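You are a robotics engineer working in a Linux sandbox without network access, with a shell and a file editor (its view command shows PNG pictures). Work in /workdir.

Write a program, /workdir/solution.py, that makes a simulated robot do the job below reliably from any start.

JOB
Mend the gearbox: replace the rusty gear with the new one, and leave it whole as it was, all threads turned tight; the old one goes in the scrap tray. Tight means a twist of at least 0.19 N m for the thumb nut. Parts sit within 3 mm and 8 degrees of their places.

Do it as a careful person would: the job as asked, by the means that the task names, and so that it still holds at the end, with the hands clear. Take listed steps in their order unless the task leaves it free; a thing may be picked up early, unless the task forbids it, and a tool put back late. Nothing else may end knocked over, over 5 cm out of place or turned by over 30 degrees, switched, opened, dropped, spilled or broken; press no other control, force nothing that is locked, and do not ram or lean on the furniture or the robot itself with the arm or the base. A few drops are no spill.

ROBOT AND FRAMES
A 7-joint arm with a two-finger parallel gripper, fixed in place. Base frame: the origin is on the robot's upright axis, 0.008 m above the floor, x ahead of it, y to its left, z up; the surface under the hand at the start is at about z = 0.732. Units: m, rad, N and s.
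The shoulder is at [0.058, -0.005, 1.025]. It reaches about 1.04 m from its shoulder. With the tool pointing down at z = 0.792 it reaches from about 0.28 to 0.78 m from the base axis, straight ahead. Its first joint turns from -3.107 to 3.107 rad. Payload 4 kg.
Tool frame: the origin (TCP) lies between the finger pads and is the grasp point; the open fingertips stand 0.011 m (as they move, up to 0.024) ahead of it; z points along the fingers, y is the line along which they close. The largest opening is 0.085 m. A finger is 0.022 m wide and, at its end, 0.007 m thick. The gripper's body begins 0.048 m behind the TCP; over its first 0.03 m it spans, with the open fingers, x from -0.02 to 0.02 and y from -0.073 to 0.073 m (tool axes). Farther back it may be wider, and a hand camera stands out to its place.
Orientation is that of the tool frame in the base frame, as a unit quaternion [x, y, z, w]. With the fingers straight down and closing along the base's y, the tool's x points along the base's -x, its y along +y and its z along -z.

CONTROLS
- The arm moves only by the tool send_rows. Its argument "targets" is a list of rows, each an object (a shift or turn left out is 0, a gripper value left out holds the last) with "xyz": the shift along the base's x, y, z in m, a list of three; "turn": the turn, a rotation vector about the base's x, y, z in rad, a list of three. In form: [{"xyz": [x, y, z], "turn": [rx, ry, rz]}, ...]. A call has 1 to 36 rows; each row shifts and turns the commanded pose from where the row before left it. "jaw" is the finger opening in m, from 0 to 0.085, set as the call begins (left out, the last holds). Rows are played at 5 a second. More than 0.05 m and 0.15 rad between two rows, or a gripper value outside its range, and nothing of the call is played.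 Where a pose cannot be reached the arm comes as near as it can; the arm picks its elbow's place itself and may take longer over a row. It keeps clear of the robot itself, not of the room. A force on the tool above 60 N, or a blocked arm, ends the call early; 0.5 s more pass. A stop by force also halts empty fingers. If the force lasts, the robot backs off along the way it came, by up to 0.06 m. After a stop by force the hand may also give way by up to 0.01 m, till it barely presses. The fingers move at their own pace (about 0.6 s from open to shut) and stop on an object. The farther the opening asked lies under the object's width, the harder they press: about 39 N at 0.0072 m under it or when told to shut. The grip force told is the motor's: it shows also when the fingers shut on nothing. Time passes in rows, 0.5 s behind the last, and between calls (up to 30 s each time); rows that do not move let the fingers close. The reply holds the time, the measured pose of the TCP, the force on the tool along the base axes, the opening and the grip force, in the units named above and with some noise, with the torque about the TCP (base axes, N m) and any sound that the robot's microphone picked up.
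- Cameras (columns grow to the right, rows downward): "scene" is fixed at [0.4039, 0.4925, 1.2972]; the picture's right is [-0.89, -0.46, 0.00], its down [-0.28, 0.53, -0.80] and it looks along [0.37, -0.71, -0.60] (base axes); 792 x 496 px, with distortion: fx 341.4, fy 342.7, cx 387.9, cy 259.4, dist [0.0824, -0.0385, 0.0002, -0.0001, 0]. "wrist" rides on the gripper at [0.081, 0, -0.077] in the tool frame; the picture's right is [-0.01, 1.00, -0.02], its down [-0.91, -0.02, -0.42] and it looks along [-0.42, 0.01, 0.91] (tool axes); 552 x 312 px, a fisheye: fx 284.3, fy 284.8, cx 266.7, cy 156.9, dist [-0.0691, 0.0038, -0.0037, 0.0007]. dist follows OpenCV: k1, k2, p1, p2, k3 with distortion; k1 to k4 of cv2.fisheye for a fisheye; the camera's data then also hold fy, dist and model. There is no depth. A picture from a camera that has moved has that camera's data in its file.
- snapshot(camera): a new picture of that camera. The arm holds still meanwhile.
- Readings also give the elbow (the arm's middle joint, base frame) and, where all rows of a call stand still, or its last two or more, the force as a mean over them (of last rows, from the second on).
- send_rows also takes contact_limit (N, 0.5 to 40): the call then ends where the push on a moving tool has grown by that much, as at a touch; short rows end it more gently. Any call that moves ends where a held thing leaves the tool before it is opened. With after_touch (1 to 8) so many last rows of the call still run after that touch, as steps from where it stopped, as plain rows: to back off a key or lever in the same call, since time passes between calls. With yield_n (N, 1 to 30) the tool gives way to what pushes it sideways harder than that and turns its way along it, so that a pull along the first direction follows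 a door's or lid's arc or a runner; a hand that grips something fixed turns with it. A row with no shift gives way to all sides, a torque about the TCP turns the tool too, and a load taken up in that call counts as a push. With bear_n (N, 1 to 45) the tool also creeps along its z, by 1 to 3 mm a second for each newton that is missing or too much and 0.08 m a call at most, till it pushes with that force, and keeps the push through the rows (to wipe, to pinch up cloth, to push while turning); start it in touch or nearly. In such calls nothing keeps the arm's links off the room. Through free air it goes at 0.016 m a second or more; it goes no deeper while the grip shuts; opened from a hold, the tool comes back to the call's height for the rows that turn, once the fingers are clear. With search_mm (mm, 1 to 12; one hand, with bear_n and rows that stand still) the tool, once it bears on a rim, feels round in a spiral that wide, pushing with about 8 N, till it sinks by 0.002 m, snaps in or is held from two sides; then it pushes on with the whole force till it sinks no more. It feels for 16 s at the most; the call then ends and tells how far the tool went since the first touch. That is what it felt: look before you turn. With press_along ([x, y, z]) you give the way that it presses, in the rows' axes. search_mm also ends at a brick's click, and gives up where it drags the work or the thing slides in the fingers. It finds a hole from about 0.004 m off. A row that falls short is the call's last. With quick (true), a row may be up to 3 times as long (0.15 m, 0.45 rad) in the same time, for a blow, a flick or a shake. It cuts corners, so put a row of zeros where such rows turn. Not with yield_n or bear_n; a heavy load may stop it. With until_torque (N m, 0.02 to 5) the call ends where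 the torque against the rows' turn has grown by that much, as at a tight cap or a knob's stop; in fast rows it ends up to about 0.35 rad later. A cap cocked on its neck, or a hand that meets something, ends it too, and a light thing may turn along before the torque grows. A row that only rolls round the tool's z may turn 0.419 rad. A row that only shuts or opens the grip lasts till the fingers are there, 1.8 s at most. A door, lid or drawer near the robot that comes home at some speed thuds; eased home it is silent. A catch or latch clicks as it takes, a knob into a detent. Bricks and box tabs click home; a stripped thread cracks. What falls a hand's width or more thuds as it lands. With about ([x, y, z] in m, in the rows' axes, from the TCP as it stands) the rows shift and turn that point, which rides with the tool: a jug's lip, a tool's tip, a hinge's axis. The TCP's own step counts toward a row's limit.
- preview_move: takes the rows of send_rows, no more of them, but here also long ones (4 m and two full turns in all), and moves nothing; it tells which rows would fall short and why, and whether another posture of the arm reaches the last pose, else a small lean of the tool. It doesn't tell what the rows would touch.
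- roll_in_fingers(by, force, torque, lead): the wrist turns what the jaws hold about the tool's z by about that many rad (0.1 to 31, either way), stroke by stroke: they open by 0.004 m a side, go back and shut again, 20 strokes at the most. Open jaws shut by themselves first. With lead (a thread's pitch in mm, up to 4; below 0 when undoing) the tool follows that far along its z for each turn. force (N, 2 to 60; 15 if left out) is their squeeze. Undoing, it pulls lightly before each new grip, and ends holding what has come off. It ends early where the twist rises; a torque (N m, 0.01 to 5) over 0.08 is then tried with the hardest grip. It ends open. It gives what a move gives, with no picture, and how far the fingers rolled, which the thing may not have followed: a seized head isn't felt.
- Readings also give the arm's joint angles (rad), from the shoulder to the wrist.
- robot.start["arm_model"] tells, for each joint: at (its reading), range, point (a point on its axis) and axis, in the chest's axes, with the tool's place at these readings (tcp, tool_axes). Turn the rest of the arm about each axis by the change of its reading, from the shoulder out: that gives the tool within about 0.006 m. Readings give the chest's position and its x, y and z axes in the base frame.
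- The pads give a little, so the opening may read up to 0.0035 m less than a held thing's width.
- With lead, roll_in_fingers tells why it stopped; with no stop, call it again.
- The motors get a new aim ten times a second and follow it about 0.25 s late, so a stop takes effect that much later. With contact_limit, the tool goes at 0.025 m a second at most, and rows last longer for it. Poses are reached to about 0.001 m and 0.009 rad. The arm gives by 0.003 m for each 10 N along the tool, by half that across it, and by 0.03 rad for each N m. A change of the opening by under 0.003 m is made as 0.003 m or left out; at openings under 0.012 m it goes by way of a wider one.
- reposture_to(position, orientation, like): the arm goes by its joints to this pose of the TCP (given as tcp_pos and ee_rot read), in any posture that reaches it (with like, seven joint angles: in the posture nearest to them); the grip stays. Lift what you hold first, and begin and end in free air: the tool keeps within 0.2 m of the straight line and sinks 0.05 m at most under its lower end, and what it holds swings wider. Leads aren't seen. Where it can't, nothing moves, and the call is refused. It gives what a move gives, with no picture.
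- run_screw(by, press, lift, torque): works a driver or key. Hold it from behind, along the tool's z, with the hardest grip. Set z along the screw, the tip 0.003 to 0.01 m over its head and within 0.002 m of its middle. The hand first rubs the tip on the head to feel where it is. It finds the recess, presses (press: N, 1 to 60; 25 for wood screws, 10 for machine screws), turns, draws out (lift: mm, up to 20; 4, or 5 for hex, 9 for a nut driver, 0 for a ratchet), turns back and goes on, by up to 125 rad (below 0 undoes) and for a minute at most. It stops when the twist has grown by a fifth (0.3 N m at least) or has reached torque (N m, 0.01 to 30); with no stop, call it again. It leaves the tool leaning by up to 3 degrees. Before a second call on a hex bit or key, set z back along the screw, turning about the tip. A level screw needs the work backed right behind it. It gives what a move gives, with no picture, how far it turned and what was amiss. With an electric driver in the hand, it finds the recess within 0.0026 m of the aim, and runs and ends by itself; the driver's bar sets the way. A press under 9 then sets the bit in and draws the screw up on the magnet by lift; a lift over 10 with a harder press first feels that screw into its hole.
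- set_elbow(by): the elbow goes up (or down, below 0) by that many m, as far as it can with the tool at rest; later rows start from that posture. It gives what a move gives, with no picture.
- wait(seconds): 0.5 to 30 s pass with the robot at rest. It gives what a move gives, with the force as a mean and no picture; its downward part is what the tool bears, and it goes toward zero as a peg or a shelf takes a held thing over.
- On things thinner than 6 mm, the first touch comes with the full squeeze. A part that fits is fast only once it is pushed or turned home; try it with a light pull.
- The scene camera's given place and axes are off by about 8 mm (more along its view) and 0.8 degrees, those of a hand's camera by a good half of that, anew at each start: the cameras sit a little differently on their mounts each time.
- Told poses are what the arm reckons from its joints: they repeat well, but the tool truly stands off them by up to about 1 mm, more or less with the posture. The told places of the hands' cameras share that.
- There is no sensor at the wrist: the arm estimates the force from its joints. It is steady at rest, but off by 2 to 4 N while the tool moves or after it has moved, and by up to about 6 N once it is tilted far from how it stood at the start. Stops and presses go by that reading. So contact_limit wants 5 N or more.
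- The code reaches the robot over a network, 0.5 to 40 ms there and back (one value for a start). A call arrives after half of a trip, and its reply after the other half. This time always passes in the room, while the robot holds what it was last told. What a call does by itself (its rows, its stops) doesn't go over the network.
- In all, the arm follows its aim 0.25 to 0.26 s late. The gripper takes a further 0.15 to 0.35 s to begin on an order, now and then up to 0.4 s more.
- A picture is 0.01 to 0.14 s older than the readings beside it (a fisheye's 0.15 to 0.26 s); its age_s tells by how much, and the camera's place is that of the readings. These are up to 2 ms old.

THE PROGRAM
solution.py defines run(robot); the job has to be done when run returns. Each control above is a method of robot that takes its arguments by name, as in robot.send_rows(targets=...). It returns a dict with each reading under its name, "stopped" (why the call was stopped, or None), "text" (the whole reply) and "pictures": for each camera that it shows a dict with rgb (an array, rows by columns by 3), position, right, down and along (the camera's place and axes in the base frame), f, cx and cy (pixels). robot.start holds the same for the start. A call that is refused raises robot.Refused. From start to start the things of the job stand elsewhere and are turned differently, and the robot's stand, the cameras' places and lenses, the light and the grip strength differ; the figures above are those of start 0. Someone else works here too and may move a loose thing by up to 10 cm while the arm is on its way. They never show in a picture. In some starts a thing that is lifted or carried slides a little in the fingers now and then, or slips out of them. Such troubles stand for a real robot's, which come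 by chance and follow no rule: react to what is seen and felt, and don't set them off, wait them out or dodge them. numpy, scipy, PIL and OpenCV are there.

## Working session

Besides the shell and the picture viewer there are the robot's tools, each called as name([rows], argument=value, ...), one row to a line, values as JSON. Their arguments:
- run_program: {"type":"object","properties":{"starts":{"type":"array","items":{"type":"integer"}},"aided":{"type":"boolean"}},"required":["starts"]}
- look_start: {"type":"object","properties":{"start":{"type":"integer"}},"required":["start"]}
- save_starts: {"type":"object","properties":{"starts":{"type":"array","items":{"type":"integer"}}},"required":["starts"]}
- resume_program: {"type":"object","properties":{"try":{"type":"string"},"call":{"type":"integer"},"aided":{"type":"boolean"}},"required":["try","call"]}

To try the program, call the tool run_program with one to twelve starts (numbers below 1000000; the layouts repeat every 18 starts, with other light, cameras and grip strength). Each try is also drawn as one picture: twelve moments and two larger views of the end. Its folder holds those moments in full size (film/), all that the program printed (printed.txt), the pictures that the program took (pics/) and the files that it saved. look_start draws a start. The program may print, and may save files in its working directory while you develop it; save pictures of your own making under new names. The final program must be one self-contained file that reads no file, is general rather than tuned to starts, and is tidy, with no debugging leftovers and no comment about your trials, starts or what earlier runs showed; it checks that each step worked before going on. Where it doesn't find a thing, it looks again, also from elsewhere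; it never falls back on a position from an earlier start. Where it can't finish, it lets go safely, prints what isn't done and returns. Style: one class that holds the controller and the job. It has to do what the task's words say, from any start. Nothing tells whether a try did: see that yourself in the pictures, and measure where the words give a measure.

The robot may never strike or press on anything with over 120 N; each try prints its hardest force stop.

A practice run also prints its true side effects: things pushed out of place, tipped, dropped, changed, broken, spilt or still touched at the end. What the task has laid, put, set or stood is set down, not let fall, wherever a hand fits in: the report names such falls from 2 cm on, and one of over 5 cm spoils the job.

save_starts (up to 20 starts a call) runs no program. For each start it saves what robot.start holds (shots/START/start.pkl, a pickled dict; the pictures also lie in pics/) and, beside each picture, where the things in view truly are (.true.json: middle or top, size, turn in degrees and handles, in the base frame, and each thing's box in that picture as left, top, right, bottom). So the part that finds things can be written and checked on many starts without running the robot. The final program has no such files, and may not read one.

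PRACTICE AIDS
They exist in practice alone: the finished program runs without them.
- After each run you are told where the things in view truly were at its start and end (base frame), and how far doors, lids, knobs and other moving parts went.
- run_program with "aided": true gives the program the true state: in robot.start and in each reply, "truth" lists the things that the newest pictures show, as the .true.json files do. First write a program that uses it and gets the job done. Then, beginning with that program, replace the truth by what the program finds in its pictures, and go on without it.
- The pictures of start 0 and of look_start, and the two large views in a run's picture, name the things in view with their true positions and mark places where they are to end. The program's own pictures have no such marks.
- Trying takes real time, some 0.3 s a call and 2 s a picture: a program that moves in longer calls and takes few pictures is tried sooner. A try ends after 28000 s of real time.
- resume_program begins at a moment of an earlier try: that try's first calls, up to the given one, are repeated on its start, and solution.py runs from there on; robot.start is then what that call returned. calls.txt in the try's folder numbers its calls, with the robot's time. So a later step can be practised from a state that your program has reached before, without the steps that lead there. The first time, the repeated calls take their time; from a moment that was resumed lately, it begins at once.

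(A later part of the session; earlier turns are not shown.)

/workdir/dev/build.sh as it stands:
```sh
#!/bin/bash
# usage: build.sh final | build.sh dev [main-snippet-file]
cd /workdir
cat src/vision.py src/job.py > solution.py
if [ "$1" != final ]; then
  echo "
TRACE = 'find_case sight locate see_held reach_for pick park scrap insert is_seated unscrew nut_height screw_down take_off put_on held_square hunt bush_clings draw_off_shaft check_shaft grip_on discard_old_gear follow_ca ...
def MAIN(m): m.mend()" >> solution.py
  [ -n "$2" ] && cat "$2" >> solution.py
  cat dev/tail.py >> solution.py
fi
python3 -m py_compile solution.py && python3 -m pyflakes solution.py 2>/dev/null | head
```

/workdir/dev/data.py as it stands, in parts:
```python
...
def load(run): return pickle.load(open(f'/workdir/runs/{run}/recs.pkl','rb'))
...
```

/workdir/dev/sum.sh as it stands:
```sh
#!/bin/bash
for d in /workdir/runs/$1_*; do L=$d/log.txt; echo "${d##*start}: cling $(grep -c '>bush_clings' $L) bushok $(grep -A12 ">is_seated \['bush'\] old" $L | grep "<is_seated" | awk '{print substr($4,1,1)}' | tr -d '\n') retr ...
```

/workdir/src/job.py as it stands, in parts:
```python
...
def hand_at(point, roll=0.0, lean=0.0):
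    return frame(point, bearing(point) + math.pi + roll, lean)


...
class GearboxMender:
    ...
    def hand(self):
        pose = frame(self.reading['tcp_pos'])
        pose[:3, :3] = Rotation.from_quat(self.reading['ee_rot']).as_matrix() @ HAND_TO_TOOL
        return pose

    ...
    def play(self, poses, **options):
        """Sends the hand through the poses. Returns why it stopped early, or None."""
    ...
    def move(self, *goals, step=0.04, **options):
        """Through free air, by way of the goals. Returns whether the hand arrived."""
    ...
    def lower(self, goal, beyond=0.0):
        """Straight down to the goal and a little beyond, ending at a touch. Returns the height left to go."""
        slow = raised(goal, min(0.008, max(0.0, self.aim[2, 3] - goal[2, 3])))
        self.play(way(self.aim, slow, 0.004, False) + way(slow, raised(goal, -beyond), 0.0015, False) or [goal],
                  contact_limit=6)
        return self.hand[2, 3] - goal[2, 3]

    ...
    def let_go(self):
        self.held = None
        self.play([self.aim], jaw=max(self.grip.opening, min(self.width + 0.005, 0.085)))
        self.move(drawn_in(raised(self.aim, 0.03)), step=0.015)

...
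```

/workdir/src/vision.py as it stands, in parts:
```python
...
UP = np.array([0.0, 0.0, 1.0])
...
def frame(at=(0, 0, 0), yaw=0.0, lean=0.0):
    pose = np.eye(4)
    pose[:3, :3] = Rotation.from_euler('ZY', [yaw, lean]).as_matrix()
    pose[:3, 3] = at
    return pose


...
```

run_program(starts=[77,78,79,80,81,82,83,84,85,86,87,88], aided=true)

```text
start 77: the program ran to its end; ended at 1099 s after 396 calls; force stops 0; side effects: none; picture: runs/043_start77/film.png
truly, at the start (base frame, m): gear case middle [0.629, 0.261, 0.772], turned -50.0 degrees; gear middle [0.685, 0.551, 0.76], turned -46.0 degrees; drive pinion middle [0.592, 0.304, 0.781], turned -50.0 degrees; drive slider middle [0.671, 0.211, 0.769], turned -50.0 degrees; gear case cover middle [0.626, 0.265, 0.793], turned -50.0 degrees; thumb nut middle [0.565, 0.259, 0.795], turned -50.0 degrees; thumb nut middle [0.693, 0.262, 0.795], turned -50.0 degrees; scrap tray top [0.724, -0.006, 0.746], turned -91.0 degrees
truly, at the end (base frame, m): gear case middle [0.629, 0.261, 0.772], turned -50.0 degrees; drive pinion middle [0.593, 0.305, 0.781], turned -47.0 degrees; drive slider middle [0.67, 0.211, 0.769], turned -49.0 degrees; slider wiper middle [0.672, 0.21, 0.776], turned -49.0 degrees; gear case cover middle [0.626, 0.265, 0.793], turned -50.0 degrees; thumb nut middle [0.565, 0.259, 0.795], turned -60.0 degrees; thumb nut middle [0.693, 0.262, 0.795], turned 137.0 degrees; rusty gear middle [0.724, -0.005, 0.755], turned -74.0 degrees; scrap tray top [0.724, -0.006, 0.746], turned -91.0 degrees; scrap tray middle [0.724, -0.006, 0.754], turned -91.0 degrees; gearbox leaflet middle [0.944, 0.333, 0.875], turned -91.0 degrees; gear board middle [0.672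, 0.541, 0.75], turned -75.0 degrees
The gearbox is mended.
sim 1099.1 real 2423 calls 396

start 78: the program ran to its end; ended at 953 s after 330 calls; force stops 0; side effects: none; picture: runs/043_start78/film.png
truly, at the start (base frame, m): gear case middle [0.666, 0.039, 0.777], turned -85.0 degrees; gear middle [0.727, 0.242, 0.764], turned 175.0 degrees; drive pinion middle [0.66, 0.096, 0.786], turned -85.0 degrees; drive slider middle [0.672, -0.025, 0.773], turned -85.0 degrees; slider wiper middle [0.672, -0.027, 0.781], turned -85.0 degrees; gear case cover middle [0.665, 0.044, 0.798], turned -85.0 degrees; thumb nut middle [0.612, 0.074, 0.8], turned -85.0 degrees; thumb nut middle [0.719, 0.004, 0.8], turned -85.0 degrees; scrap tray top [0.722, -0.194, 0.75], turned -89.0 degrees; scrap tray middle [0.722, -0.194, 0.759], turned -89.0 degrees
truly, at the end (base frame, m): gear case middle [0.665, 0.039, 0.777], turned -85.0 degrees; drive pinion middle [0.66, 0.096, 0.786], turned -79.0 degrees; drive slider middle [0.672, -0.025, 0.773], turned -85.0 degrees; slider wiper middle [0.672, -0.027, 0.781], turned -85.0 degrees; gear case cover middle [0.665, 0.045, 0.798], turned -85.0 degrees; thumb nut middle [0.612, 0.075, 0.8], turned 103.0 degrees; thumb nut middle [0.719, 0.004, 0.8], turned 109.0 degrees; rusty gear middle [0.723, -0.194, 0.759], turned -106.0 degrees; scrap tray top [0.722, -0.194, 0.75], turned -89.0 degrees; scrap tray middle [0.722, -0.194, 0.759], turned -89.0 degrees; gearbox leaflet middle [1.002, 0.066, 0.879], turned -88.0 degrees; gear board middle [0.739, 0.322, 0.755], turned -92.0 degrees
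The gearbox is mended.
sim 952.9 real 2229 calls 330

start 79: the program ran to its end; ended at 1069 s after 376 calls; force stops 0; side effects: none; picture: runs/043_start79/film.png
truly, at the start (base frame, m): gear case middle [0.61, -0.047, 0.777], turned -88.0 degrees; gear middle [0.79, 0.196, 0.755], turned 145.0 degrees; drive pinion middle [0.609, 0.009, 0.786], turned -88.0 degrees; drive slider middle [0.612, -0.112, 0.773], turned -88.0 degrees; gear case cover middle [0.61, -0.042, 0.798], turned -88.0 degrees; thumb nut middle [0.559, -0.009, 0.8], turned -88.0 degrees; thumb nut middle [0.662, -0.086, 0.8], turned -88.0 degrees; scrap tray top [0.686, -0.254, 0.75], turned -125.0 degrees
truly, at the end (base frame, m): gear case middle [0.611, -0.047, 0.777], turned -88.0 degrees; drive pinion middle [0.609, 0.009, 0.786], turned -88.0 degrees; drive slider middle [0.612, -0.112, 0.773], turned -88.0 degrees; slider wiper middle [0.612, -0.114, 0.781], turned -88.0 degrees; gear case cover middle [0.61, -0.042, 0.798], turned -88.0 degrees; thumb nut middle [0.559, -0.009, 0.8], turned -4.0 degrees; thumb nut middle [0.662, -0.086, 0.8], turned 99.0 degrees; rusty gear middle [0.686, -0.252, 0.759], turned -106.0 degrees; scrap tray top [0.686, -0.254, 0.75], turned -125.0 degrees; scrap tray middle [0.686, -0.254, 0.759], turned -125.0 degrees; gearbox leaflet middle [0.926, 0.015, 0.879], turned -97.0 degrees; gear board middle [0.656, 0.298, 0.755], turned -128.0 degrees
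the cover slipped out of the fingers
The gearbox is mended.
sim 1068.7 real 2668 calls 376

start 80: the program ran to its end; ended at 1077 s after 366 calls; force stops 0; side effects: none; picture: runs/043_start80/film.png
truly, at the start (base frame, m): gear case middle [0.66, 0.015, 0.771], turned -137.0 degrees; gear middle [0.794, 0.255, 0.759], turned 37.0 degrees; drive pinion middle [0.702, 0.054, 0.78], turned -137.0 degrees; drive slider middle [0.613, -0.029, 0.768], turned -137.0 degrees; gear case cover middle [0.664, 0.019, 0.792], turned -137.0 degrees; thumb nut middle [0.655, 0.079, 0.794], turned -137.0 degrees; thumb nut middle [0.665, -0.049, 0.794], turned -137.0 degrees; scrap tray top [0.746, -0.215, 0.745], turned -111.0 degrees
truly, at the end (base frame, m): gear case middle [0.66, 0.015, 0.771], turned -137.0 degrees; drive pinion middle [0.702, 0.053, 0.78], turned -137.0 degrees; drive slider middle [0.613, -0.029, 0.768], turned -137.0 degrees; slider wiper middle [0.611, -0.03, 0.775], turned -137.0 degrees; gear case cover middle [0.665, 0.018, 0.792], turned -137.0 degrees; thumb nut middle [0.656, 0.079, 0.794], turned 55.0 degrees; thumb nut middle [0.665, -0.049, 0.794], turned 51.0 degrees; rusty gear middle [0.742, -0.213, 0.754], turned -162.0 degrees; scrap tray top [0.746, -0.215, 0.745], turned -111.0 degrees; scrap tray middle [0.746, -0.215, 0.753], turned -111.0 degrees; gearbox leaflet middle [0.962, 0.035, 0.874], turned -99.0 degrees; gear board middle [0.71, 0.322, 0.749], turned -83.0 degrees
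the rod slipped out of the fingers
The gearbox is mended.
sim 1077.1 real 2288 calls 366

start 81: the program ran to its end; ended at 896 s after 320 calls; force stops 0; side effects: none; picture: runs/043_start81/film.png
truly, at the start (base frame, m): gear case middle [0.603, 0.05, 0.766], turned -36.0 degrees; gear middle [0.696, 0.294, 0.754], turned -52.0 degrees; drive pinion middle [0.557, 0.083, 0.775], turned -36.0 degrees; drive slider middle [0.655, 0.011, 0.763], turned -36.0 degrees; gear case cover middle [0.599, 0.053, 0.787], turned -36.0 degrees; thumb nut middle [0.541, 0.033, 0.789], turned -36.0 degrees; thumb nut middle [0.665, 0.066, 0.789], turned -36.0 degrees; scrap tray top [0.646, -0.202, 0.74], turned -82.0 degrees; gear board middle [0.659, 0.333, 0.744], turned -88.0 degrees; scrap tray middle [0.646, -0.202, 0.748], turned -82.0 degrees; gearbox leaflet middle [0.927, -0.008, 0.868], turned -80.0 degrees
truly, at the end (base frame, m): gear case middle [0.603, 0.049, 0.766], turned -36.0 degrees; drive pinion middle [0.557, 0.083, 0.775], turned -36.0 degrees; drive slider middle [0.655, 0.011, 0.763], turned -36.0 degrees; gear case cover middle [0.6, 0.052, 0.787], turned -36.0 degrees; thumb nut middle [0.541, 0.033, 0.789], turned 121.0 degrees; thumb nut middle [0.665, 0.066, 0.789], turned 147.0 degrees; rusty gear middle [0.646, -0.202, 0.749], turned -55.0 degrees; scrap tray top [0.646, -0.202, 0.74], turned -82.0 degrees; gearbox leaflet middle [0.927, -0.008, 0.868], turned -80.0 degrees; scrap tray middle [0.646, -0.202, 0.748], turned -82.0 degrees; gear board middle [0.659, 0.333, 0.744], turned -88.0 degrees
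The gearbox is mended.
sim 896.1 real 2120 calls 320

start 82: the program ran to its end; ended at 987 s after 369 calls; force stops 0; side effects: none; picture: runs/043_start82/film.png
truly, at the start (base frame, m): gear case middle [0.554, 0.098, 0.77], turned -91.0 degrees; gear middle [0.593, 0.32, 0.757], turned 92.0 degrees; drive pinion middle [0.555, 0.155, 0.779], turned -91.0 degrees; drive slider middle [0.553, 0.033, 0.766], turned -91.0 degrees; gear case cover middle [0.554, 0.103, 0.791], turned -91.0 degrees; thumb nut middle [0.505, 0.139, 0.793], turned -91.0 degrees; thumb nut middle [0.603, 0.057, 0.793], turned -91.0 degrees; scrap tray top [0.684, -0.105, 0.743], turned -39.0 degrees
truly, at the end (base frame, m): gear case middle [0.554, 0.098, 0.77], turned -91.0 degrees; drive pinion middle [0.555, 0.155, 0.779], turned -86.0 degrees; drive slider middle [0.553, 0.033, 0.766], turned -91.0 degrees; slider wiper middle [0.553, 0.031, 0.774], turned -91.0 degrees; gear case cover middle [0.554, 0.104, 0.791], turned -91.0 degrees; thumb nut middle [0.505, 0.139, 0.793], turned 80.0 degrees; thumb nut middle [0.603, 0.057, 0.793], turned 101.0 degrees; rusty gear middle [0.685, -0.104, 0.752], turned -115.0 degrees; scrap tray top [0.684, -0.105, 0.743], turned -39.0 degrees; scrap tray middle [0.684, -0.105, 0.752], turned -39.0 degrees; gearbox leaflet middle [0.873, 0.19, 0.872], turned -83.0 degrees; gear board middle [0.589, 0.411, 0.748], turned -84.0 degrees
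the second nut slipped out of the fingers
The gearbox is mended.
sim 986.5 real 2325 calls 369

start 83: the program ran to its end; ended at 975 s after 341 calls; force stops 0; side effects: none; picture: runs/043_start83/film.png
truly, at the start (base frame, m): gear case middle [0.679, 0.107, 0.769], turned -104.0 degrees; gear middle [0.739, 0.332, 0.757], turned 54.0 degrees; drive pinion middle [0.693, 0.162, 0.778], turned -104.0 degrees; drive slider middle [0.664, 0.044, 0.766], turned -104.0 degrees; slider wiper middle [0.663, 0.042, 0.773], turned -104.0 degrees; gear case cover middle [0.68, 0.112, 0.79], turned -104.0 degrees; thumb nut middle [0.64, 0.158, 0.792], turned -104.0 degrees; thumb nut middle [0.718, 0.056, 0.792], turned -104.0 degrees; scrap tray top [0.68, -0.14, 0.743], turned -86.0 degrees; scrap tray middle [0.68, -0.14, 0.751], turned -86.0 degrees; gearbox leaflet middle [0.932, 0.109, 0.871], turned -97.0 degrees
truly, at the end (base frame, m): gear case middle [0.679, 0.107, 0.769], turned -104.0 degrees; drive pinion middle [0.693, 0.162, 0.778], turned -102.0 degrees; drive slider middle [0.664, 0.044, 0.766], turned -104.0 degrees; slider wiper middle [0.664, 0.042, 0.773], turned -104.0 degrees; gear case cover middle [0.681, 0.112, 0.79], turned -104.0 degrees; thumb nut middle [0.64, 0.158, 0.792], turned 68.0 degrees; thumb nut middle [0.718, 0.056, 0.792], turned 81.0 degrees; rusty gear middle [0.68, -0.14, 0.752], turned -131.0 degrees; scrap tray top [0.68, -0.14, 0.743], turned -86.0 degrees; scrap tray middle [0.68, -0.14, 0.751], turned -86.0 degrees; gearbox leaflet middle [0.932, 0.109, 0.871], turned -97.0 degrees; gear board middle [0.726, 0.426, 0.747], turned -96.0 degrees
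The gearbox is mended.
sim 975.0 real 2504 calls 341

start 84: the program ran to its end; ended at 1086 s after 381 calls; force stops 0; side effects: none; picture: runs/043_start84/film.png
truly, at the start (base frame, m): gear case middle [0.669, 0.258, 0.763], turned -144.0 degrees; gear middle [0.703, 0.494, 0.75], turned -126.0 degrees; drive pinion middle [0.715, 0.292, 0.772], turned -144.0 degrees; drive slider middle [0.616, 0.22, 0.759], turned -144.0 degrees; slider wiper middle [0.614, 0.219, 0.766], turned -144.0 degrees; gear case cover middle [0.673, 0.261, 0.784], turned -144.0 degrees; thumb nut middle [0.672, 0.322, 0.786], turned -144.0 degrees; thumb nut middle [0.666, 0.194, 0.786], turned -144.0 degrees; scrap tray top [0.762, -0.015, 0.736], turned -41.0 degrees; scrap tray middle [0.762, -0.015, 0.745], turned -41.0 degrees
truly, at the end (base frame, m): gear case middle [0.669, 0.259, 0.763], turned -144.0 degrees; drive pinion middle [0.715, 0.292, 0.772], turned -137.0 degrees; drive slider middle [0.616, 0.221, 0.759], turned -144.0 degrees; slider wiper middle [0.614, 0.219, 0.766], turned -143.0 degrees; gear case cover middle [0.673, 0.262, 0.784], turned -144.0 degrees; thumb nut middle [0.672, 0.323, 0.786], turned 18.0 degrees; thumb nut middle [0.666, 0.195, 0.786], turned -55.0 degrees; rusty gear middle [0.762, -0.015, 0.745], turned -175.0 degrees; scrap tray top [0.762, -0.015, 0.736], turned -41.0 degrees; scrap tray middle [0.762, -0.015, 0.745], turned -41.0 degrees; gearbox leaflet middle [0.954, 0.29, 0.865], turned -78.0 degrees; gear board middle [0.655, 0.515, 0.741], turned -101.0 degrees
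the rod slipped out of the fingers
The gearbox is mended.
sim 1086.0 real 2401 calls 381

start 85: the program ran to its end; ended at 1075 s after 387 calls; force stops 0; side effects: none; picture: runs/043_start85/film.png
truly, at the start (base frame, m): gear case middle [0.575, 0.135, 0.776], turned -132.0 degrees; gear middle [0.73, 0.437, 0.763], turned 157.0 degrees; drive pinion middle [0.613, 0.177, 0.785], turned -132.0 degrees; drive slider middle [0.532, 0.086, 0.772], turned -132.0 degrees; slider wiper middle [0.531, 0.085, 0.78], turned -132.0 degrees; gear case cover middle [0.579, 0.139, 0.797], turned -132.0 degrees; thumb nut middle [0.565, 0.198, 0.799], turned -132.0 degrees; thumb nut middle [0.586, 0.072, 0.799], turned -132.0 degrees; scrap tray top [0.707, -0.13, 0.749], turned -103.0 degrees; scrap tray middle [0.707, -0.13, 0.758], turned -103.0 degrees
truly, at the end (base frame, m): gear case middle [0.575, 0.135, 0.776], turned -131.0 degrees; drive pinion middle [0.613, 0.178, 0.785], turned -131.0 degrees; drive slider middle [0.533, 0.087, 0.772], turned -132.0 degrees; slider wiper middle [0.531, 0.085, 0.78], turned -131.0 degrees; gear case cover middle [0.579, 0.139, 0.797], turned -132.0 degrees; thumb nut middle [0.564, 0.198, 0.799], turned 55.0 degrees; thumb nut middle [0.586, 0.072, 0.799], turned 55.0 degrees; rusty gear middle [0.709, -0.13, 0.758], turned -166.0 degrees; scrap tray top [0.707, -0.13, 0.749], turned -103.0 degrees; scrap tray middle [0.707, -0.13, 0.758], turned -103.0 degrees; gearbox leaflet middle [0.958, 0.076, 0.878], turned -110.0 degrees; gear board middle [0.726, 0.42, 0.754], turned -103.0 degrees
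the rod slipped out of the fingers
The gearbox is mended.
sim 1074.6 real 2286 calls 387

start 86: the program ran to its end; ended at 1029 s after 352 calls; force stops 0; side effects: none; picture: runs/043_start86/film.png
truly, at the start (base frame, m): gear case middle [0.54, 0.076, 0.771], turned -155.0 degrees; gear middle [0.696, 0.326, 0.759], turned 111.0 degrees; drive pinion middle [0.592, 0.1, 0.78], turned -155.0 degrees; drive slider middle [0.481, 0.048, 0.768], turned -155.0 degrees; slider wiper middle [0.479, 0.048, 0.775], turned -155.0 degrees; gear case cover middle [0.545, 0.078, 0.792], turned -155.0 degrees; thumb nut middle [0.556, 0.138, 0.794], turned -155.0 degrees; thumb nut middle [0.525, 0.014, 0.794], turned -155.0 degrees; scrap tray top [0.689, -0.134, 0.745], turned -93.0 degrees; gear board middle [0.618, 0.388, 0.749], turned -91.0 degrees
truly, at the end (base frame, m): gear case middle [0.54, 0.076, 0.771], turned -155.0 degrees; drive pinion middle [0.592, 0.1, 0.78], turned -151.0 degrees; drive slider middle [0.482, 0.049, 0.768], turned -155.0 degrees; slider wiper middle [0.48, 0.048, 0.775], turned -155.0 degrees; gear case cover middle [0.545, 0.077, 0.792], turned -155.0 degrees; thumb nut middle [0.556, 0.138, 0.794], turned 21.0 degrees; thumb nut middle [0.525, 0.014, 0.794], turned 27.0 degrees; rusty gear middle [0.69, -0.135, 0.754], turned 175.0 degrees; scrap tray top [0.689, -0.134, 0.745], turned -93.0 degrees; scrap tray middle [0.689, -0.134, 0.753], turned -93.0 degrees; gearbox leaflet middle [0.879, 0.127, 0.874], turned -83.0 degrees; gear board middle [0.618, 0.388, 0.749], turned -91.0 degrees
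The gearbox is mended.
sim 1028.9 real 2306 calls 352

start 87: the program ran to its end; ended at 1109 s after 347 calls; force stops 0; side effects: none; picture: runs/043_start87/film.png
truly, at the start (base frame, m): gear case middle [0.626, 0.031, 0.766], turned -107.0 degrees; gear middle [0.812, 0.276, 0.754], turned 117.0 degrees; drive pinion middle [0.643, 0.085, 0.775], turned -107.0 degrees; drive slider middle [0.608, -0.032, 0.763], turned -107.0 degrees; gear case cover middle [0.628, 0.035, 0.787], turned -107.0 degrees; thumb nut middle [0.59, 0.083, 0.789], turned -107.0 degrees; thumb nut middle [0.663, -0.022, 0.789], turned -107.0 degrees; scrap tray top [0.731, -0.246, 0.74], turned -95.0 degrees; gear board middle [0.786, 0.289, 0.744], turned -112.0 degrees
truly, at the end (base frame, m): gear case middle [0.626, 0.031, 0.766], turned -107.0 degrees; drive pinion middle [0.643, 0.085, 0.775], turned -102.0 degrees; drive slider middle [0.608, -0.031, 0.763], turned -107.0 degrees; slider wiper middle [0.607, -0.033, 0.77], turned -107.0 degrees; gear case cover middle [0.629, 0.035, 0.787], turned -107.0 degrees; thumb nut middle [0.59, 0.083, 0.789], turned 67.0 degrees; thumb nut middle [0.663, -0.022, 0.789], turned 79.0 degrees; rusty gear middle [0.733, -0.246, 0.749], turned -133.0 degrees; scrap tray top [0.731, -0.246, 0.74], turned -95.0 degrees; scrap tray middle [0.731, -0.246, 0.748], turned -95.0 degrees; gear board middle [0.786, 0.289, 0.744], turned -112.0 degrees; gearbox leaflet middle [1.023, 0.087, 0.868], turned -90.0 degrees
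The gearbox is mended.
sim 1109.2 real 2860 calls 347

start 88: the program ran to its end; ended at 1106 s after 403 calls; force stops 0; side effects: none; picture: runs/043_start88/film.png
truly, at the start (base frame, m): gear case middle [0.686, 0.184, 0.767], turned -100.0 degrees; gear middle [0.706, 0.469, 0.75], turned -147.0 degrees; drive pinion middle [0.695, 0.24, 0.776], turned -100.0 degrees; drive slider middle [0.674, 0.12, 0.763], turned -100.0 degrees; slider wiper middle [0.674, 0.118, 0.77], turned -100.0 degrees; gear case cover middle [0.686, 0.189, 0.788], turned -100.0 degrees; thumb nut middle [0.643, 0.232, 0.79], turned -100.0 degrees; thumb nut middle [0.728, 0.136, 0.79], turned -100.0 degrees; scrap tray top [0.668, -0.094, 0.74], turned -57.0 degrees; scrap tray middle [0.668, -0.094, 0.749], turned -57.0 degrees; green work t-shirt middle [0.815, -0.286, 0.796], its own corners (two of the hem, then the upper outer ends) [[0.84, -0.198, 0.743], [0.827, -0.24, 0.743], [0.762, -0.216, 0.759], [0.779, -0.208, 0.742]], the middle of its top edge [0.809, -0.305, 0.837], 10% lying open; small laundry basket middle [0.811, -0.293, 0.781], turned -84.0 degrees
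truly, at the end (base frame, m): gear case middle [0.686, 0.185, 0.767], turned -100.0 degrees; drive pinion middle [0.696, 0.24, 0.776], turned -98.0 degrees; drive slider middle [0.675, 0.121, 0.763], turned -100.0 degrees; slider wiper middle [0.674, 0.119, 0.77], turned -100.0 degrees; gear case cover middle [0.687, 0.19, 0.788], turned -100.0 degrees; thumb nut middle [0.643, 0.232, 0.79], turned 87.0 degrees; thumb nut middle [0.728, 0.137, 0.79], turned 92.0 degrees; rusty gear middle [0.669, -0.094, 0.749], turned -127.0 degrees; scrap tray top [0.668, -0.094, 0.74], turned -57.0 degrees; scrap tray middle [0.668, -0.094, 0.749], turned -57.0 degrees; gearbox leaflet middle [0.912, 0.261, 0.869], turned -82.0 degrees; gear board middle [0.593, 0.451, 0.745], turned -68.0 degrees
The gearbox is mended.
sim 1105.7 real 2504 calls 403
```

```bash
cd /workdir; dev/build.sh final; for d in runs/043_*; do grep -h "MARGIN\|'by': 16" $d/log.txt | sed "s/.*'torque': \([0-9.]*\)}.*fingers rolled/  \1 rolled/; s/the twist at the wrist rose to the//" | tr '\n' ' ' | cut -c1-330; echo; done; dev/sum.sh 043
```

```text
  0.45 rolled: 8.029 strokes: 5 stopped:  torque asked for [329 904] MARGIN 0.45 True more 2 None False   0.35 rolled: 3.019 strokes: 4 stopped:  torque asked for [394 1096] MARGIN 0.35 True more 1 None False 

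  0.35 rolled: 8.029 strokes: 5 stopped:  torque asked for [263 742] MARGIN 0.35 True more 5 None False   0.45 rolled: 5.568 strokes: 6 stopped:  torque asked for [328 950] MARGIN 0.45 True more 4 None False 

  0.35 rolled: 8.203 strokes: 5 stopped:  torque asked for [304 858] MARGIN 0.35 True more 22 None False   0.45 rolled: 4.171 strokes: 5 stopped:  torque asked for [374 1066] MARGIN 0.45 True more 1 None False 

  0.35 rolled: 7.871 strokes: 5 stopped:  torque asked for [309 870] MARGIN 0.35 True more 4 None False   0.45 rolled: 13.474 strokes: 8 stopped:  torque asked for [364 1074] MARGIN 0.45 True more 1 None False 

  0.35 rolled: 7.924 strokes: 5 stopped:  torque asked for [258 711] MARGIN 0.35 True more 30 None False   0.45 rolled: 7.854 strokes: 5 stopped:  torque asked for [318 893] MARGIN 0.45 True more 1 None False 

  0.35 rolled: 3.002 strokes: 3 stopped:  torque asked for [302 799] MARGIN 0.35 True more 20 None False   0.45 rolled: 3.822 strokes: 5 stopped:  torque asked for [367 984] MARGIN 0.45 True more 1 None False 

  0.35 rolled: 8.29 strokes: 5 stopped:  torque asked for [279 779] MARGIN 0.35 True more 25 None False   0.45 rolled: 7.959 strokes: 5 stopped:  torque asked for [339 972] MARGIN 0.45 True more 1 None False 

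  0.35 rolled: 3.473 strokes: 4 stopped:  torque asked for [319 903] MARGIN 0.35 True more 31 None False   0.45 rolled: 7.854 strokes: 5 stopped:  torque asked for [379 1083] MARGIN 0.45 True more 3 None False 

  0.45 rolled: 3.7 strokes: 4 stopped:  torque asked for [325 895] MARGIN 0.45 True more 0 None False   0.35 rolled: 7.749 strokes: 5 stopped:  torque asked for [385 1072] MARGIN 0.35 True more 5 None False 

  0.45 rolled: 12.322 strokes: 6 stopped:  torque asked for [295 845] MARGIN 0.45 True more 15 None False   0.35 rolled: 12.409 strokes: 6 stopped:  torque asked for [350 1026] MARGIN 0.35 True more 6 None False 

  0.35 rolled: 16.005 strokes: 6   0.35 rolled: 1.239 strokes: 3 stopped:  torque asked for [289 853] MARGIN 0.35 True more 26 None False   0.45 rolled: 15.708 strokes: 6   0.45 rolled: 8.831 strokes: 5 stopped:  torque asked for [345 1106] MARGIN 0.45 True more 1 None False 

  0.35 rolled: 8.29 strokes: 5 stopped:  torque asked for [317 873] MARGIN 0.35 True more 3 None False   0.45 rolled: 3.473 strokes: 4 stopped:  torque asked for [401 1103] MARGIN 0.45 True more 1 None False 

77: cling 4 bushok T retry 3 hunt 0 notsq 3 search 0 mesh 1 liftF 2 seatF 0 tight T T 
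78: cling 3 bushok T retry 0 hunt 0 notsq 0 search 1 mesh 2 liftF 0 seatF 0 tight T T 
79: cling 3 bushok T retry 2 hunt 2 notsq 1 search 2 mesh 0 liftF 0 seatF 0 tight T T 
80: cling 1 bushok T retry 3 hunt 3 notsq 1 search 0 mesh 0 liftF 0 seatF 0 tight T T 
81: cling 4 bushok T retry 0 hunt 0 notsq 0 search 0 mesh 0 liftF 1 seatF 0 tight T T 
82: cling 3 bushok T retry 2 hunt 3 notsq 0 search 0 mesh 1 liftF 0 seatF 0 tight T T 
83: cling 5 bushok T retry 1 hunt 0 notsq 1 search 0 mesh 0 liftF 0 seatF 0 tight T T 
84: cling 3 bushok T retry 3 hunt 3 notsq 1 search 1 mesh 1 liftF 0 seatF 0 tight T T 
85: cling 5 bushok T retry 3 hunt 4 notsq 1 search 1 mesh 0 liftF 0 seatF 0 tight T T 
86: cling 7 bushok T retry 2 hunt 2 notsq 1 search 0 mesh 1 liftF 0 seatF 0 tight T T 
87: cling 4 bushok T retry 2 hunt 0 notsq 2 search 1 mesh 1 liftF 0 seatF 0 tight T T 
88: cling 8 bushok T retry 4 hunt 1 notsq 3 search 1 mesh 0 liftF 1 seatF 0 tight T T 
```

```bash
cd /workdir; grep -h heard runs/043_*/log.txt | grep -o 'heard: [a-z ]*' | sort | uniq -c; grep -v ' fit ' runs/043_start81/log.txt | awk -F'[[ ]' '$2>=244 && $2<=258' | cut -c1-230; grep -h "'by': 3" runs/043_*/log.txt | cut -c1-220
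```

```text
[244 640]   snap 57
[244 640]    height 0.86
[245 642]    send 5 {} p [541.6, 32.0, 809.5] aimerr [-0.2, 0.1, 0.1] f [0.0, -0.6, 0.3] tz 0.11 w 0.0365 j3,7 -0.967 1.569 
[246 646]    send 20 {} p [541.6, 31.8, 809.2] aimerr [-0.2, -0.1, -0.2] f [-0.6, -0.1, 0.4] tz 0.06 w 0.0365 j3,7 -0.391 -0.305 
[247 688]    roll 0 {'by': 16, 'lead': 1.0, 'torque': 0.35} p [541.1, 32.4, 807.2] aimerr [-0.7, 0.5, -2.2] f [0.7, 1.2, 0.4] tz 0.06 w 0.0381 j3,7 0.105 -0.777 fingers rolled: 7.924 strokes: 5 stopped: the twist at the wrist rose
[248 690]    send 1 {'jaw': 0.0431} p [541.1, 32.4, 807.2] aimerr [0.0, 0.0, 0.0] f [0.7, 1.2, 0.2] tz 0.08 w 0.0429 j3,7 0.105 -0.777 
[249 691]    send 6 {} p [541.4, 32.5, 837.4] aimerr [0.3, 0.1, 0.2] f [-0.4, -0.3, -0.1] tz 0.01 w 0.0429 j3,7 0.112 -0.784 
[249 691]   >nut_height ['first nut'] 
[250 691]   snap 58
[250 691]    height 1.1
[250 691]    <screw_down True
[251 691]   snap 59
[251 691]  >nut_height ['first nut'] 
[252 691]   snap 60
[252 691]    height 1.04
[253 694]    send 10 {} p [540.5, 31.8, 830.3] aimerr [-0.9, -0.1, 0.2] f [2.3, 0.6, 0.0] tz 0.11 w 0.0429 j3,7 -0.12 -0.082 
[254 697]    send 10 {'contact_limit': 6} p [541.0, 32.2, 811.0] aimerr [-0.4, 0.3, 0.9] f [0.3, 0.4, -0.1] tz 0.21 w 0.0429 j3,7 -0.113 -0.086 
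[255 708]    roll 0 {'by': 3, 'lead': 1.0, 'torque': 0.8} p [540.9, 32.4, 810.3] aimerr [-0.5, 0.5, 0.2] f [0.8, 0.2, -0.3] tz 0.11 w 0.039 j3,7 0.756 -2.417 fingers rolled: 3.002 strokes: 2
[256 709]    send 1 {'jaw': 0.044} p [540.9, 32.4, 810.3] aimerr [0.0, 0.0, 0.0] f [0.8, 0.2, -0.1] tz 0.11 w 0.0445 j3,7 0.756 -2.417 
[257 711]    send 6 {} p [540.9, 32.3, 841.0] aimerr [0.0, -0.1, 0.7] f [0.2, 1.5, -0.4] tz 0.04 w 0.0445 j3,7 0.791 -2.452 
[258 711]   snap 61
[258 711] MARGIN 0.35 True more 30 None False
[258 711]    <put_on True
[258 711] >put_on ['second nut'] 
[258 711]  >pick ['second nut'] 
[258 711]   >locate ['second nut'] 
[326 901]    roll 0 {'by': 3, 'lead': 1.0, 'torque': 0.8} p [565.1, 259.4, 814.7] aimerr [0.2, -0.2, 0.3] f [-2.5, 0.3, -1.5] tz 0.02 w 0.0389 j3,7 0.602 -2.609 fingers rolled: 3.002 strokes: 2
[391 1093]    roll 0 {'by': 3, 'lead': 1.0, 'torque': 0.8} p [692.8, 261.9, 811.8] aimerr [1.5, 0.1, -1.0] f [-1.5, -0.7, 0.4] tz 0.02 w 0.0389 j3,7 -0.106 -0.941 fingers rolled: 3.002 strokes: 3
[260 739]    roll 0 {'by': 3, 'lead': 1.0, 'torque': 0.8} p [614.8, 75.9, 817.6] aimerr [2.6, 1.0, -0.3] f [-0.2, 0.1, -0.6] tz 0.08 w 0.0384 j3,7 0.639 -2.587 fingers rolled: 3.002 strokes: 2
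[325 947]    roll 0 {'by': 3, 'lead': 1.0, 'torque': 0.8} p [719.7, 3.1, 816.9] aimerr [0.7, -1.5, -0.5] f [0.0, 1.2, 1.5] tz 0.15 w 0.0384 j3,7 0.014 -0.888 fingers rolled: 3.002 strokes: 3
[301 856]    roll 0 {'by': 3, 'lead': 1.0, 'torque': 0.8} p [560.6, -8.6, 819.6] aimerr [1.5, -0.5, 0.6] f [0.2, 1.4, 1.4] tz 0.16 w 0.0379 j3,7 0.74 -2.47 fingers rolled: 3.002 strokes: 2
[371 1063]    roll 0 {'by': 3, 'lead': 1.0, 'torque': 0.8} p [664.4, -84.8, 818.4] aimerr [2.5, -0.6, 0.1] f [-0.2, 0.4, 1.3] tz 0.06 w 0.0384 j3,7 0.574 -2.679 fingers rolled: 3.002 strokes: 2
[306 867]    roll 0 {'by': 3, 'lead': 1.0, 'torque': 0.8} p [654.5, 78.7, 814.4] aimerr [-0.5, -0.0, 0.2] f [0.5, 1.8, 0.2] tz -0.05 w 0.0384 j3,7 0.613 -2.648 fingers rolled: 3.002 strokes: 2
[361 1072]    roll 0 {'by': 3, 'lead': 1.0, 'torque': 0.8} p [664.6, -48.8, 813.7] aimerr [0.7, -0.3, 0.3] f [2.2, 0.7, -1.0] tz 0.0 w 0.0391 j3,7 0.648 -2.628 fingers rolled: 3.002 strokes: 2
[255 708]    roll 0 {'by': 3, 'lead': 1.0, 'torque': 0.8} p [540.9, 32.4, 810.3] aimerr [-0.5, 0.5, 0.2] f [0.8, 0.2, -0.3] tz 0.11 w 0.039 j3,7 0.756 -2.417 fingers rolled: 3.002 strokes: 2
[315 890]    roll 0 {'by': 3, 'lead': 1.0, 'torque': 0.8} p [664.5, 65.5, 808.7] aimerr [0.0, -0.1, -0.3] f [0.8, -0.4, -0.5] tz 0.07 w 0.0384 j3,7 0.555 -2.681 fingers rolled: 3.002 strokes: 2
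[299 796]    roll 0 {'by': 3, 'lead': 1.0, 'torque': 0.8} p [504.7, 139.7, 811.0] aimerr [-0.5, -0.7, 0.2] f [-0.4, 0.1, 1.6] tz -0.07 w 0.0382 j3,7 0.712 -2.442 fingers rolled: 3.002 strokes: 2
[364 981]    roll 0 {'by': 3, 'lead': 1.0, 'torque': 0.8} p [603.4, 57.7, 810.0] aimerr [1.2, -0.2, -0.7] f [-0.5, 0.2, 1.6] tz -0.11 w 0.0382 j3,7 0.66 -2.552 fingers rolled: 3.002 strokes: 2
[276 776]    roll 0 {'by': 3, 'lead': 1.0, 'torque': 0.8} p [640.4, 158.2, 811.9] aimerr [0.2, 0.7, -0.1] f [-0.2, -0.2, 0.3] tz -0.02 w 0.0384 j3,7 0.586 -2.655 fingers rolled: 3.002 strokes: 2
[336 970]    roll 0 {'by': 3, 'lead': 1.0, 'torque': 0.8} p [718.2, 56.1, 809.4] aimerr [0.8, -0.3, -0.8] f [-1.4, 0.2, -0.7] tz 0.16 w 0.0381 j3,7 -0.045 -0.916 fingers rolled: 3.002 strokes: 3
[316 900]    roll 0 {'by': 3, 'lead': 1.0, 'torque': 0.8} p [672.6, 322.2, 803.1] aimerr [1.0, 1.1, -1.4] f [-1.0, 0.3, -0.3] tz -0.08 w 0.0379 j3,7 -0.124 -0.939 fingers rolled: 3.002 strokes: 3
[376 1081]    roll 0 {'by': 3, 'lead': 1.0, 'torque': 0.8} p [667.0, 195.8, 805.3] aimerr [1.8, 0.8, 0.3] f [-2.3, -0.7, 0.7] tz 0.05 w 0.0384 j3,7 0.513 -2.733 fingers rolled: 3.002 strokes: 2
[322 892]    roll 0 {'by': 3, 'lead': 1.0, 'torque': 0.8} p [563.7, 198.3, 818.0] aimerr [-0.7, 0.1, -0.4] f [1.0, 0.7, 0.2] tz 0.1 w 0.0383 j3,7 0.63 -2.576 fingers rolled: 3.002 strokes: 2
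[382 1069]    roll 0 {'by': 3, 'lead': 1.0, 'torque': 0.8} p [586.9, 72.3, 818.7] aimerr [0.4, -0.0, 0.2] f [-0.5, 0.7, 0.5] tz 0.04 w 0.0383 j3,7 0.689 -2.522 fingers rolled: 3.002 strokes: 2
[292 842]    roll 0 {'by': 3, 'lead': 1.0, 'torque': 0.8} p [555.6, 136.8, 812.9] aimerr [-0.9, -0.4, -0.9] f [1.1, 1.2, 0.9] tz 0.0 w 0.0383 j3,7 0.695 -2.499 fingers rolled: 3.002 strokes: 2
[347 1024]    roll 0 {'by': 3, 'lead': 1.0, 'torque': 0.8} p [525.2, 13.0, 814.0] aimerr [-0.5, -0.7, 0.9] f [1.5, 1.8, 0.5] tz -0.03 w 0.0391 j3,7 0.782 -2.396 fingers rolled: 3.002 strokes: 2
[286 850]    roll 0 {'by': 3, 'lead': 1.0, 'torque': 0.8} p [590.3, 83.3, 808.0] aimerr [0.5, 0.3, -0.8] f [-0.4, -1.0, -1.7] tz 0.12 w 0.038 j3,7 0.709 -2.503 fingers rolled: 3.002 strokes: 2
[342 1103]    roll 0 {'by': 3, 'lead': 1.0, 'torque': 0.8} p [662.2, -22.2, 808.1] aimerr [-1.1, -0.2, 0.3] f [0.2, -1.1, -0.6] tz 0.1 w 0.038 j3,7 0.686 -2.602 fingers rolled: 3.002 strokes: 2
[314 870]    roll 0 {'by': 3, 'lead': 1.0, 'torque': 0.8} p [643.0, 232.6, 808.7] aimerr [-0.0, -0.1, -0.1] f [1.3, -0.9, -0.9] tz 0.04 w 0.0389 j3,7 0.52 -2.723 fingers rolled: 3.002 strokes: 2
[398 1100]    roll 0 {'by': 3, 'lead': 1.0, 'torque': 0.8} p [728.7, 136.0, 807.0] aimerr [0.8, -0.4, -1.6] f [0.6, -0.7, -0.3] tz 0.02 w 0.038 j3,7 -0.096 -0.934 fingers rolled: 3.002 strokes: 3
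```

```bash
cd /workdir; cat > dev/m9.py <<'E'
def MAIN(m):
    r = m.robot.snapshot(camera='wrist'); 
    nuts = [t for t in r['truth'] if t['name'] == 'thumb nut' and 'centre' in t]
    n = min(nuts, key=lambda t: np.linalg.norm(np.subtract(t['centre'], m.hand[:3, 3])))
    def yaw():
        T = [t for t in m.robot.snapshot(camera='wrist')['truth'] if t['name'] == 'thumb nut' and 'centre' in t]
        return min(T, key=lambda t: np.linalg.norm(np.subtract(t['centre'], n['centre'])))['yaw']
    y0 = yaw(); p = np.array(n['centre']) + 0.0195 * UP
    def ramp(tag, step, k):
        out = []
        for i in range(k):
            m.play([m.aim @ frame(yaw=step)]); t = m.reading['wrist_torque'][2]
            out.append(f"{round((y0 - yaw() + 180) % 360 - 180)}:{t}")
        print(tag, ' '.join(out))
    m.move(hand_at(p + 0.025 * UP), jaw=0.036); m.lower(hand_at(p))
    ramp('free cw', -0.05, 5)
    m.play([m.aim], jaw=0.0); print(m.reading['grasp_force'], m.width)
    ramp('cw', -0.05, 25); ramp('ccw', 0.05, 35); ramp('cw', -0.05, 35)
    m.let_go()
E
dev/build.sh dev dev/m9.py
```

```text
(no output)
```

resume_program(try="043_start81", call=250, aided=true)

```text
start 81: the program ran to its end; ended at 775 s after 207 calls; force stops 0; side effects: none; picture: runs/044_start81/film.png
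truly, at the start (base frame, m): gear case middle [0.603, 0.05, 0.766], turned -36.0 degrees; gear middle [0.696, 0.294, 0.754], turned -52.0 degrees; drive pinion middle [0.557, 0.083, 0.775], turned -36.0 degrees; drive slider middle [0.655, 0.011, 0.763], turned -36.0 degrees; gear case cover middle [0.599, 0.053, 0.787], turned -36.0 degrees; thumb nut middle [0.541, 0.033, 0.789], turned -36.0 degrees; thumb nut middle [0.665, 0.066, 0.789], turned -36.0 degrees; scrap tray top [0.646, -0.202, 0.74], turned -82.0 degrees; gear board middle [0.659, 0.333, 0.744], turned -88.0 degrees; scrap tray middle [0.646, -0.202, 0.748], turned -82.0 degrees; gearbox leaflet middle [0.927, -0.008, 0.868], turned -80.0 degrees
truly, at the end (base frame, m): gear case middle [0.603, 0.05, 0.766], turned -37.0 degrees; drive pinion middle [0.557, 0.083, 0.775], turned -36.0 degrees; drive slider middle [0.655, 0.011, 0.763], turned -36.0 degrees; gear case cover middle [0.6, 0.053, 0.787], turned -36.0 degrees; thumb nut middle [0.541, 0.033, 0.789], turned 139.0 degrees; thumb nut middle [0.474, -0.026, 0.743], turned 165.0 degrees; rusty gear middle [0.646, -0.202, 0.749], turned -55.0 degrees; scrap tray top [0.646, -0.202, 0.74], turned -82.0 degrees; scrap tray middle [0.646, -0.202, 0.748], turned -82.0 degrees; gear board middle [0.659, 0.333, 0.744], turned -88.0 degrees; gearbox leaflet middle [0.927, -0.008, 0.868], turned -80.0 degrees
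free cw 0:0.17 0:0.16 0:0.1 0:0.06 0:0.1
43.2 0.0256
cw 0:0.15 1:0.06 2:0.17 3:0.3 5:0.39 7:0.32 8:0.41 9:0.36 10:0.28 11:0.29 12:0.27 13:0.26 13:0.12 13:0.11 13:-0.02 13:0.04 14:0.16 14:0.2 16:0.3 17:0.43 18:0.42 19:0.27 20:0.26 20:0.26 21:0.16
ccw 20:0.04 19:0.02 18:0.18 18:0.19 17:0.11 17:0.11 16:0.12 15:0.18 13:-0.05 12:0.07 10:0.14 8:-0.15 6:-0.06 4:-0.16 1:-0.02 -1:-0.24 -4:-0.08 -7:-0.14 -10:-0.06 -13:0.06 -16:0.07 -18:0.14 -22:0.15 -24:0.12 -27:0.07 -30:0.08 -33:0.09 -36:0.11 -39:0.11 -42:0.16 -45:0.17 -48:0.02 -51:0.02 -53:0.02 -56:0.11
cw -54:0.04 -51:0.12 -48:0.07 -45:0.1 -42:0.0 -40:0.13 -37:0.13 -34:0.18 -31:0.13 -28:0.16 -25:0.1 -22:0.09 -20:0.18 -17:0.17 -15:0.05 -13:0.15 -12:0.28 -10:0.35 -8:0.42 -6:0.48 -4:0.39 -2:0.27 0:0.33 1:0.31 3:0.33 5:0.17 7:0.42 8:0.28 9:0.32 10:0.31 11:0.24 11:0.23 12:0.12 12:0.09 12:0.13
sim 774.8 real 385 calls 207
```

```bash
cd /workdir; dev/build.sh final; cd dev; cat > ny.py <<'E'
from vt import *
import glob,re
for d in sorted(sum([glob.glob('/workdir/runs/%s_*'%a) for a in sys.argv[1:]],[])):
    R=load(d.split('/')[-1]); L=[l for l in open(d+'/log.txt') if ' roll ' in l and "'by': 16" in l and 'stopped' in l]
    out=[]
    def ny(r):
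        n=[t for t in r['truth'] or [] if 'centre' in t and t['name']=='thumb nut']
        return min(n,key=lambda t:np.hypot(*(np.array(t['centre'])-r['tcp_pos'])[:2]))['yaw'] if n else np.nan
    for l in L:
        c=int(l[1:].split()[0]); a=[r for r in R if r['call']>c]; b=[r for r in R if r['call']<c and r['tag']=='insert']; h=[r for r in R if r['call']<c and r['tag']=='nut_height']
        if not a or not b: continue
        tq=re.search(r"torque': ([.0-9]*)",l)[1]; rolled=float(re.search(r"rolled: ([.0-9]*)",l)[1]); st=re.search(r"strokes: (\d*)",l)[1]
        out.append(f"{tq} from-entry {(ny(b[-1])-ny(a[0]))%360:4.0f} slip {(math.degrees(rolled)-(ny(h[-1])-ny(a[0]))+90)%360-90:4.0f} st {st}")
    print(d[-11:],' | '.join(out))
E
python3 ny.py 033 034 036 043
```

```text
033_start41 0.35 from-entry   20 slip   -8 st 5 | 0.35 from-entry   19 slip   -9 st 5
033_start42 0.35 from-entry   20 slip   -2 st 5 | 0.35 from-entry   19 slip   -2 st 5
033_start43 0.35 from-entry   21 slip   -3 st 5 | 0.35 from-entry   21 slip   -8 st 4
033_start44 0.35 from-entry   21 slip  -18 st 5 | 0.35 from-entry   18 slip  -11 st 5
033_start45 0.35 from-entry   19 slip  -10 st 5 | 0.35 from-entry   22 slip  -17 st 5
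033_start46 0.35 from-entry   25 slip   -9 st 5 | 0.35 from-entry   23 slip  -22 st 5
033_start47 0.35 from-entry   21 slip  -11 st 4 | 0.35 from-entry   17 slip   -3 st 4
033_start48 0.35 from-entry   21 slip  -15 st 5 | 0.35 from-entry   20 slip  -13 st 5
033_start49 0.35 from-entry    9 slip  -27 st 3 | 0.35 from-entry   21 slip    5 st 5
033_start50 0.35 from-entry   24 slip    7 st 7 | 0.35 from-entry   18 slip   -8 st 5
033_start51 0.35 from-entry   24 slip   -8 st 4 | 0.35 from-entry   19 slip  -13 st 5
033_start52 0.35 from-entry   12 slip   17 st 7 | 0.35 from-entry   21 slip  208 st 9
034_start53 0.35 from-entry   19 slip   -5 st 5 | 0.35 from-entry   22 slip   -6 st 5 | 0.35 from-entry   23 slip   -0 st 7 | 0.35 from-entry   19 slip    4 st 7
034_start54 0.35 from-entry   26 slip   24 st 7 | 0.35 from-entry   22 slip  -23 st 5
034_start55 0.35 from-entry   23 slip  -19 st 5 | 0.35 from-entry   12 slip    8 st 4
034_start56 0.35 from-entry   21 slip   -4 st 5 | 0.35 from-entry   23 slip   -8 st 5
034_start57 0.35 from-entry   27 slip  -11 st 5 | 0.35 from-entry   18 slip  -10 st 5
034_start58 0.35 from-entry   34 slip  -22 st 6 | 0.35 from-entry   19 slip  -36 st 6
034_start59 0.35 from-entry   23 slip   -7 st 5 | 0.35 from-entry   20 slip  -10 st 5
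034_start60 0.35 from-entry   20 slip  -38 st 6 | 0.35 from-entry   17 slip   -9 st 5
034_start61 0.35 from-entry   23 slip   -2 st 5
034_start62 0.35 from-entry   20 slip  -10 st 4 | 0.35 from-entry   17 slip    8 st 4
034_start63 0.35 from-entry   21 slip  -12 st 5 | 0.35 from-entry   21 slip  -16 st 5
034_start64 0.35 from-entry   16 slip   -9 st 5 | 0.35 from-entry   27 slip  152 st 2
036_start65 
036_start66 0.35 from-entry   19 slip   -5 st 4 | 0.35 from-entry   21 slip  -18 st 5
036_start67 0.35 from-entry   16 slip  -39 st 3 | 0.35 from-entry   21 slip  -18 st 6
036_start68 0.35 from-entry   22 slip  -22 st 5 | 0.35 from-entry   21 slip  -16 st 5
036_start69 0.35 from-entry   21 slip  -23 st 5 | 0.35 from-entry   24 slip   44 st 6
036_start70 
036_start71 0.35 from-entry   24 slip    5 st 7 | 0.35 from-entry   20 slip  -17 st 7
036_start72 0.35 from-entry   22 slip  -19 st 6 | 0.35 from-entry   18 slip  -19 st 5
036_start73 
036_start74 0.35 from-entry   21 slip  -12 st 5 | 0.35 from-entry   20 slip  -18 st 5
036_start75 0.35 from-entry   23 slip   -9 st 5 | 0.35 from-entry   21 slip  -18 st 5
036_start76 
043_start77 0.45 from-entry   24 slip  -14 st 5 | 0.35 from-entry   24 slip  -31 st 4
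043_start78 0.35 from-entry   19 slip  -10 st 5 | 0.45 from-entry   19 slip  120 st 6
043_start79 0.35 from-entry   20 slip   -0 st 5 | 0.45 from-entry   27 slip  237 st 5
043_start80 0.35 from-entry   19 slip  -16 st 5 | 0.45 from-entry   22 slip   41 st 8
043_start81 0.35 from-entry   20 slip  -11 st 5 | 0.45 from-entry   26 slip  -19 st 5
043_start82 0.35 from-entry   20 slip  -32 st 3 | 0.45 from-entry   22 slip   13 st 5
043_start83 0.35 from-entry   20 slip    6 st 5 | 0.45 from-entry   25 slip  -13 st 5
043_start84 0.35 from-entry   20 slip   -4 st 4 | 0.45 from-entry   24 slip  -21 st 5
043_start85 0.45 from-entry   26 slip    3 st 4 | 0.35 from-entry   20 slip  -20 st 5
043_start86 0.45 from-entry   20 slip  -25 st 6 | 0.35 from-entry   21 slip  -18 st 6
043_start87 0.35 from-entry   21 slip  153 st 3 | 0.45 from-entry   25 slip  132 st 5
043_start88 0.35 from-entry   22 slip    2 st 5 | 0.45 from-entry   23 slip   -8 st 4
```

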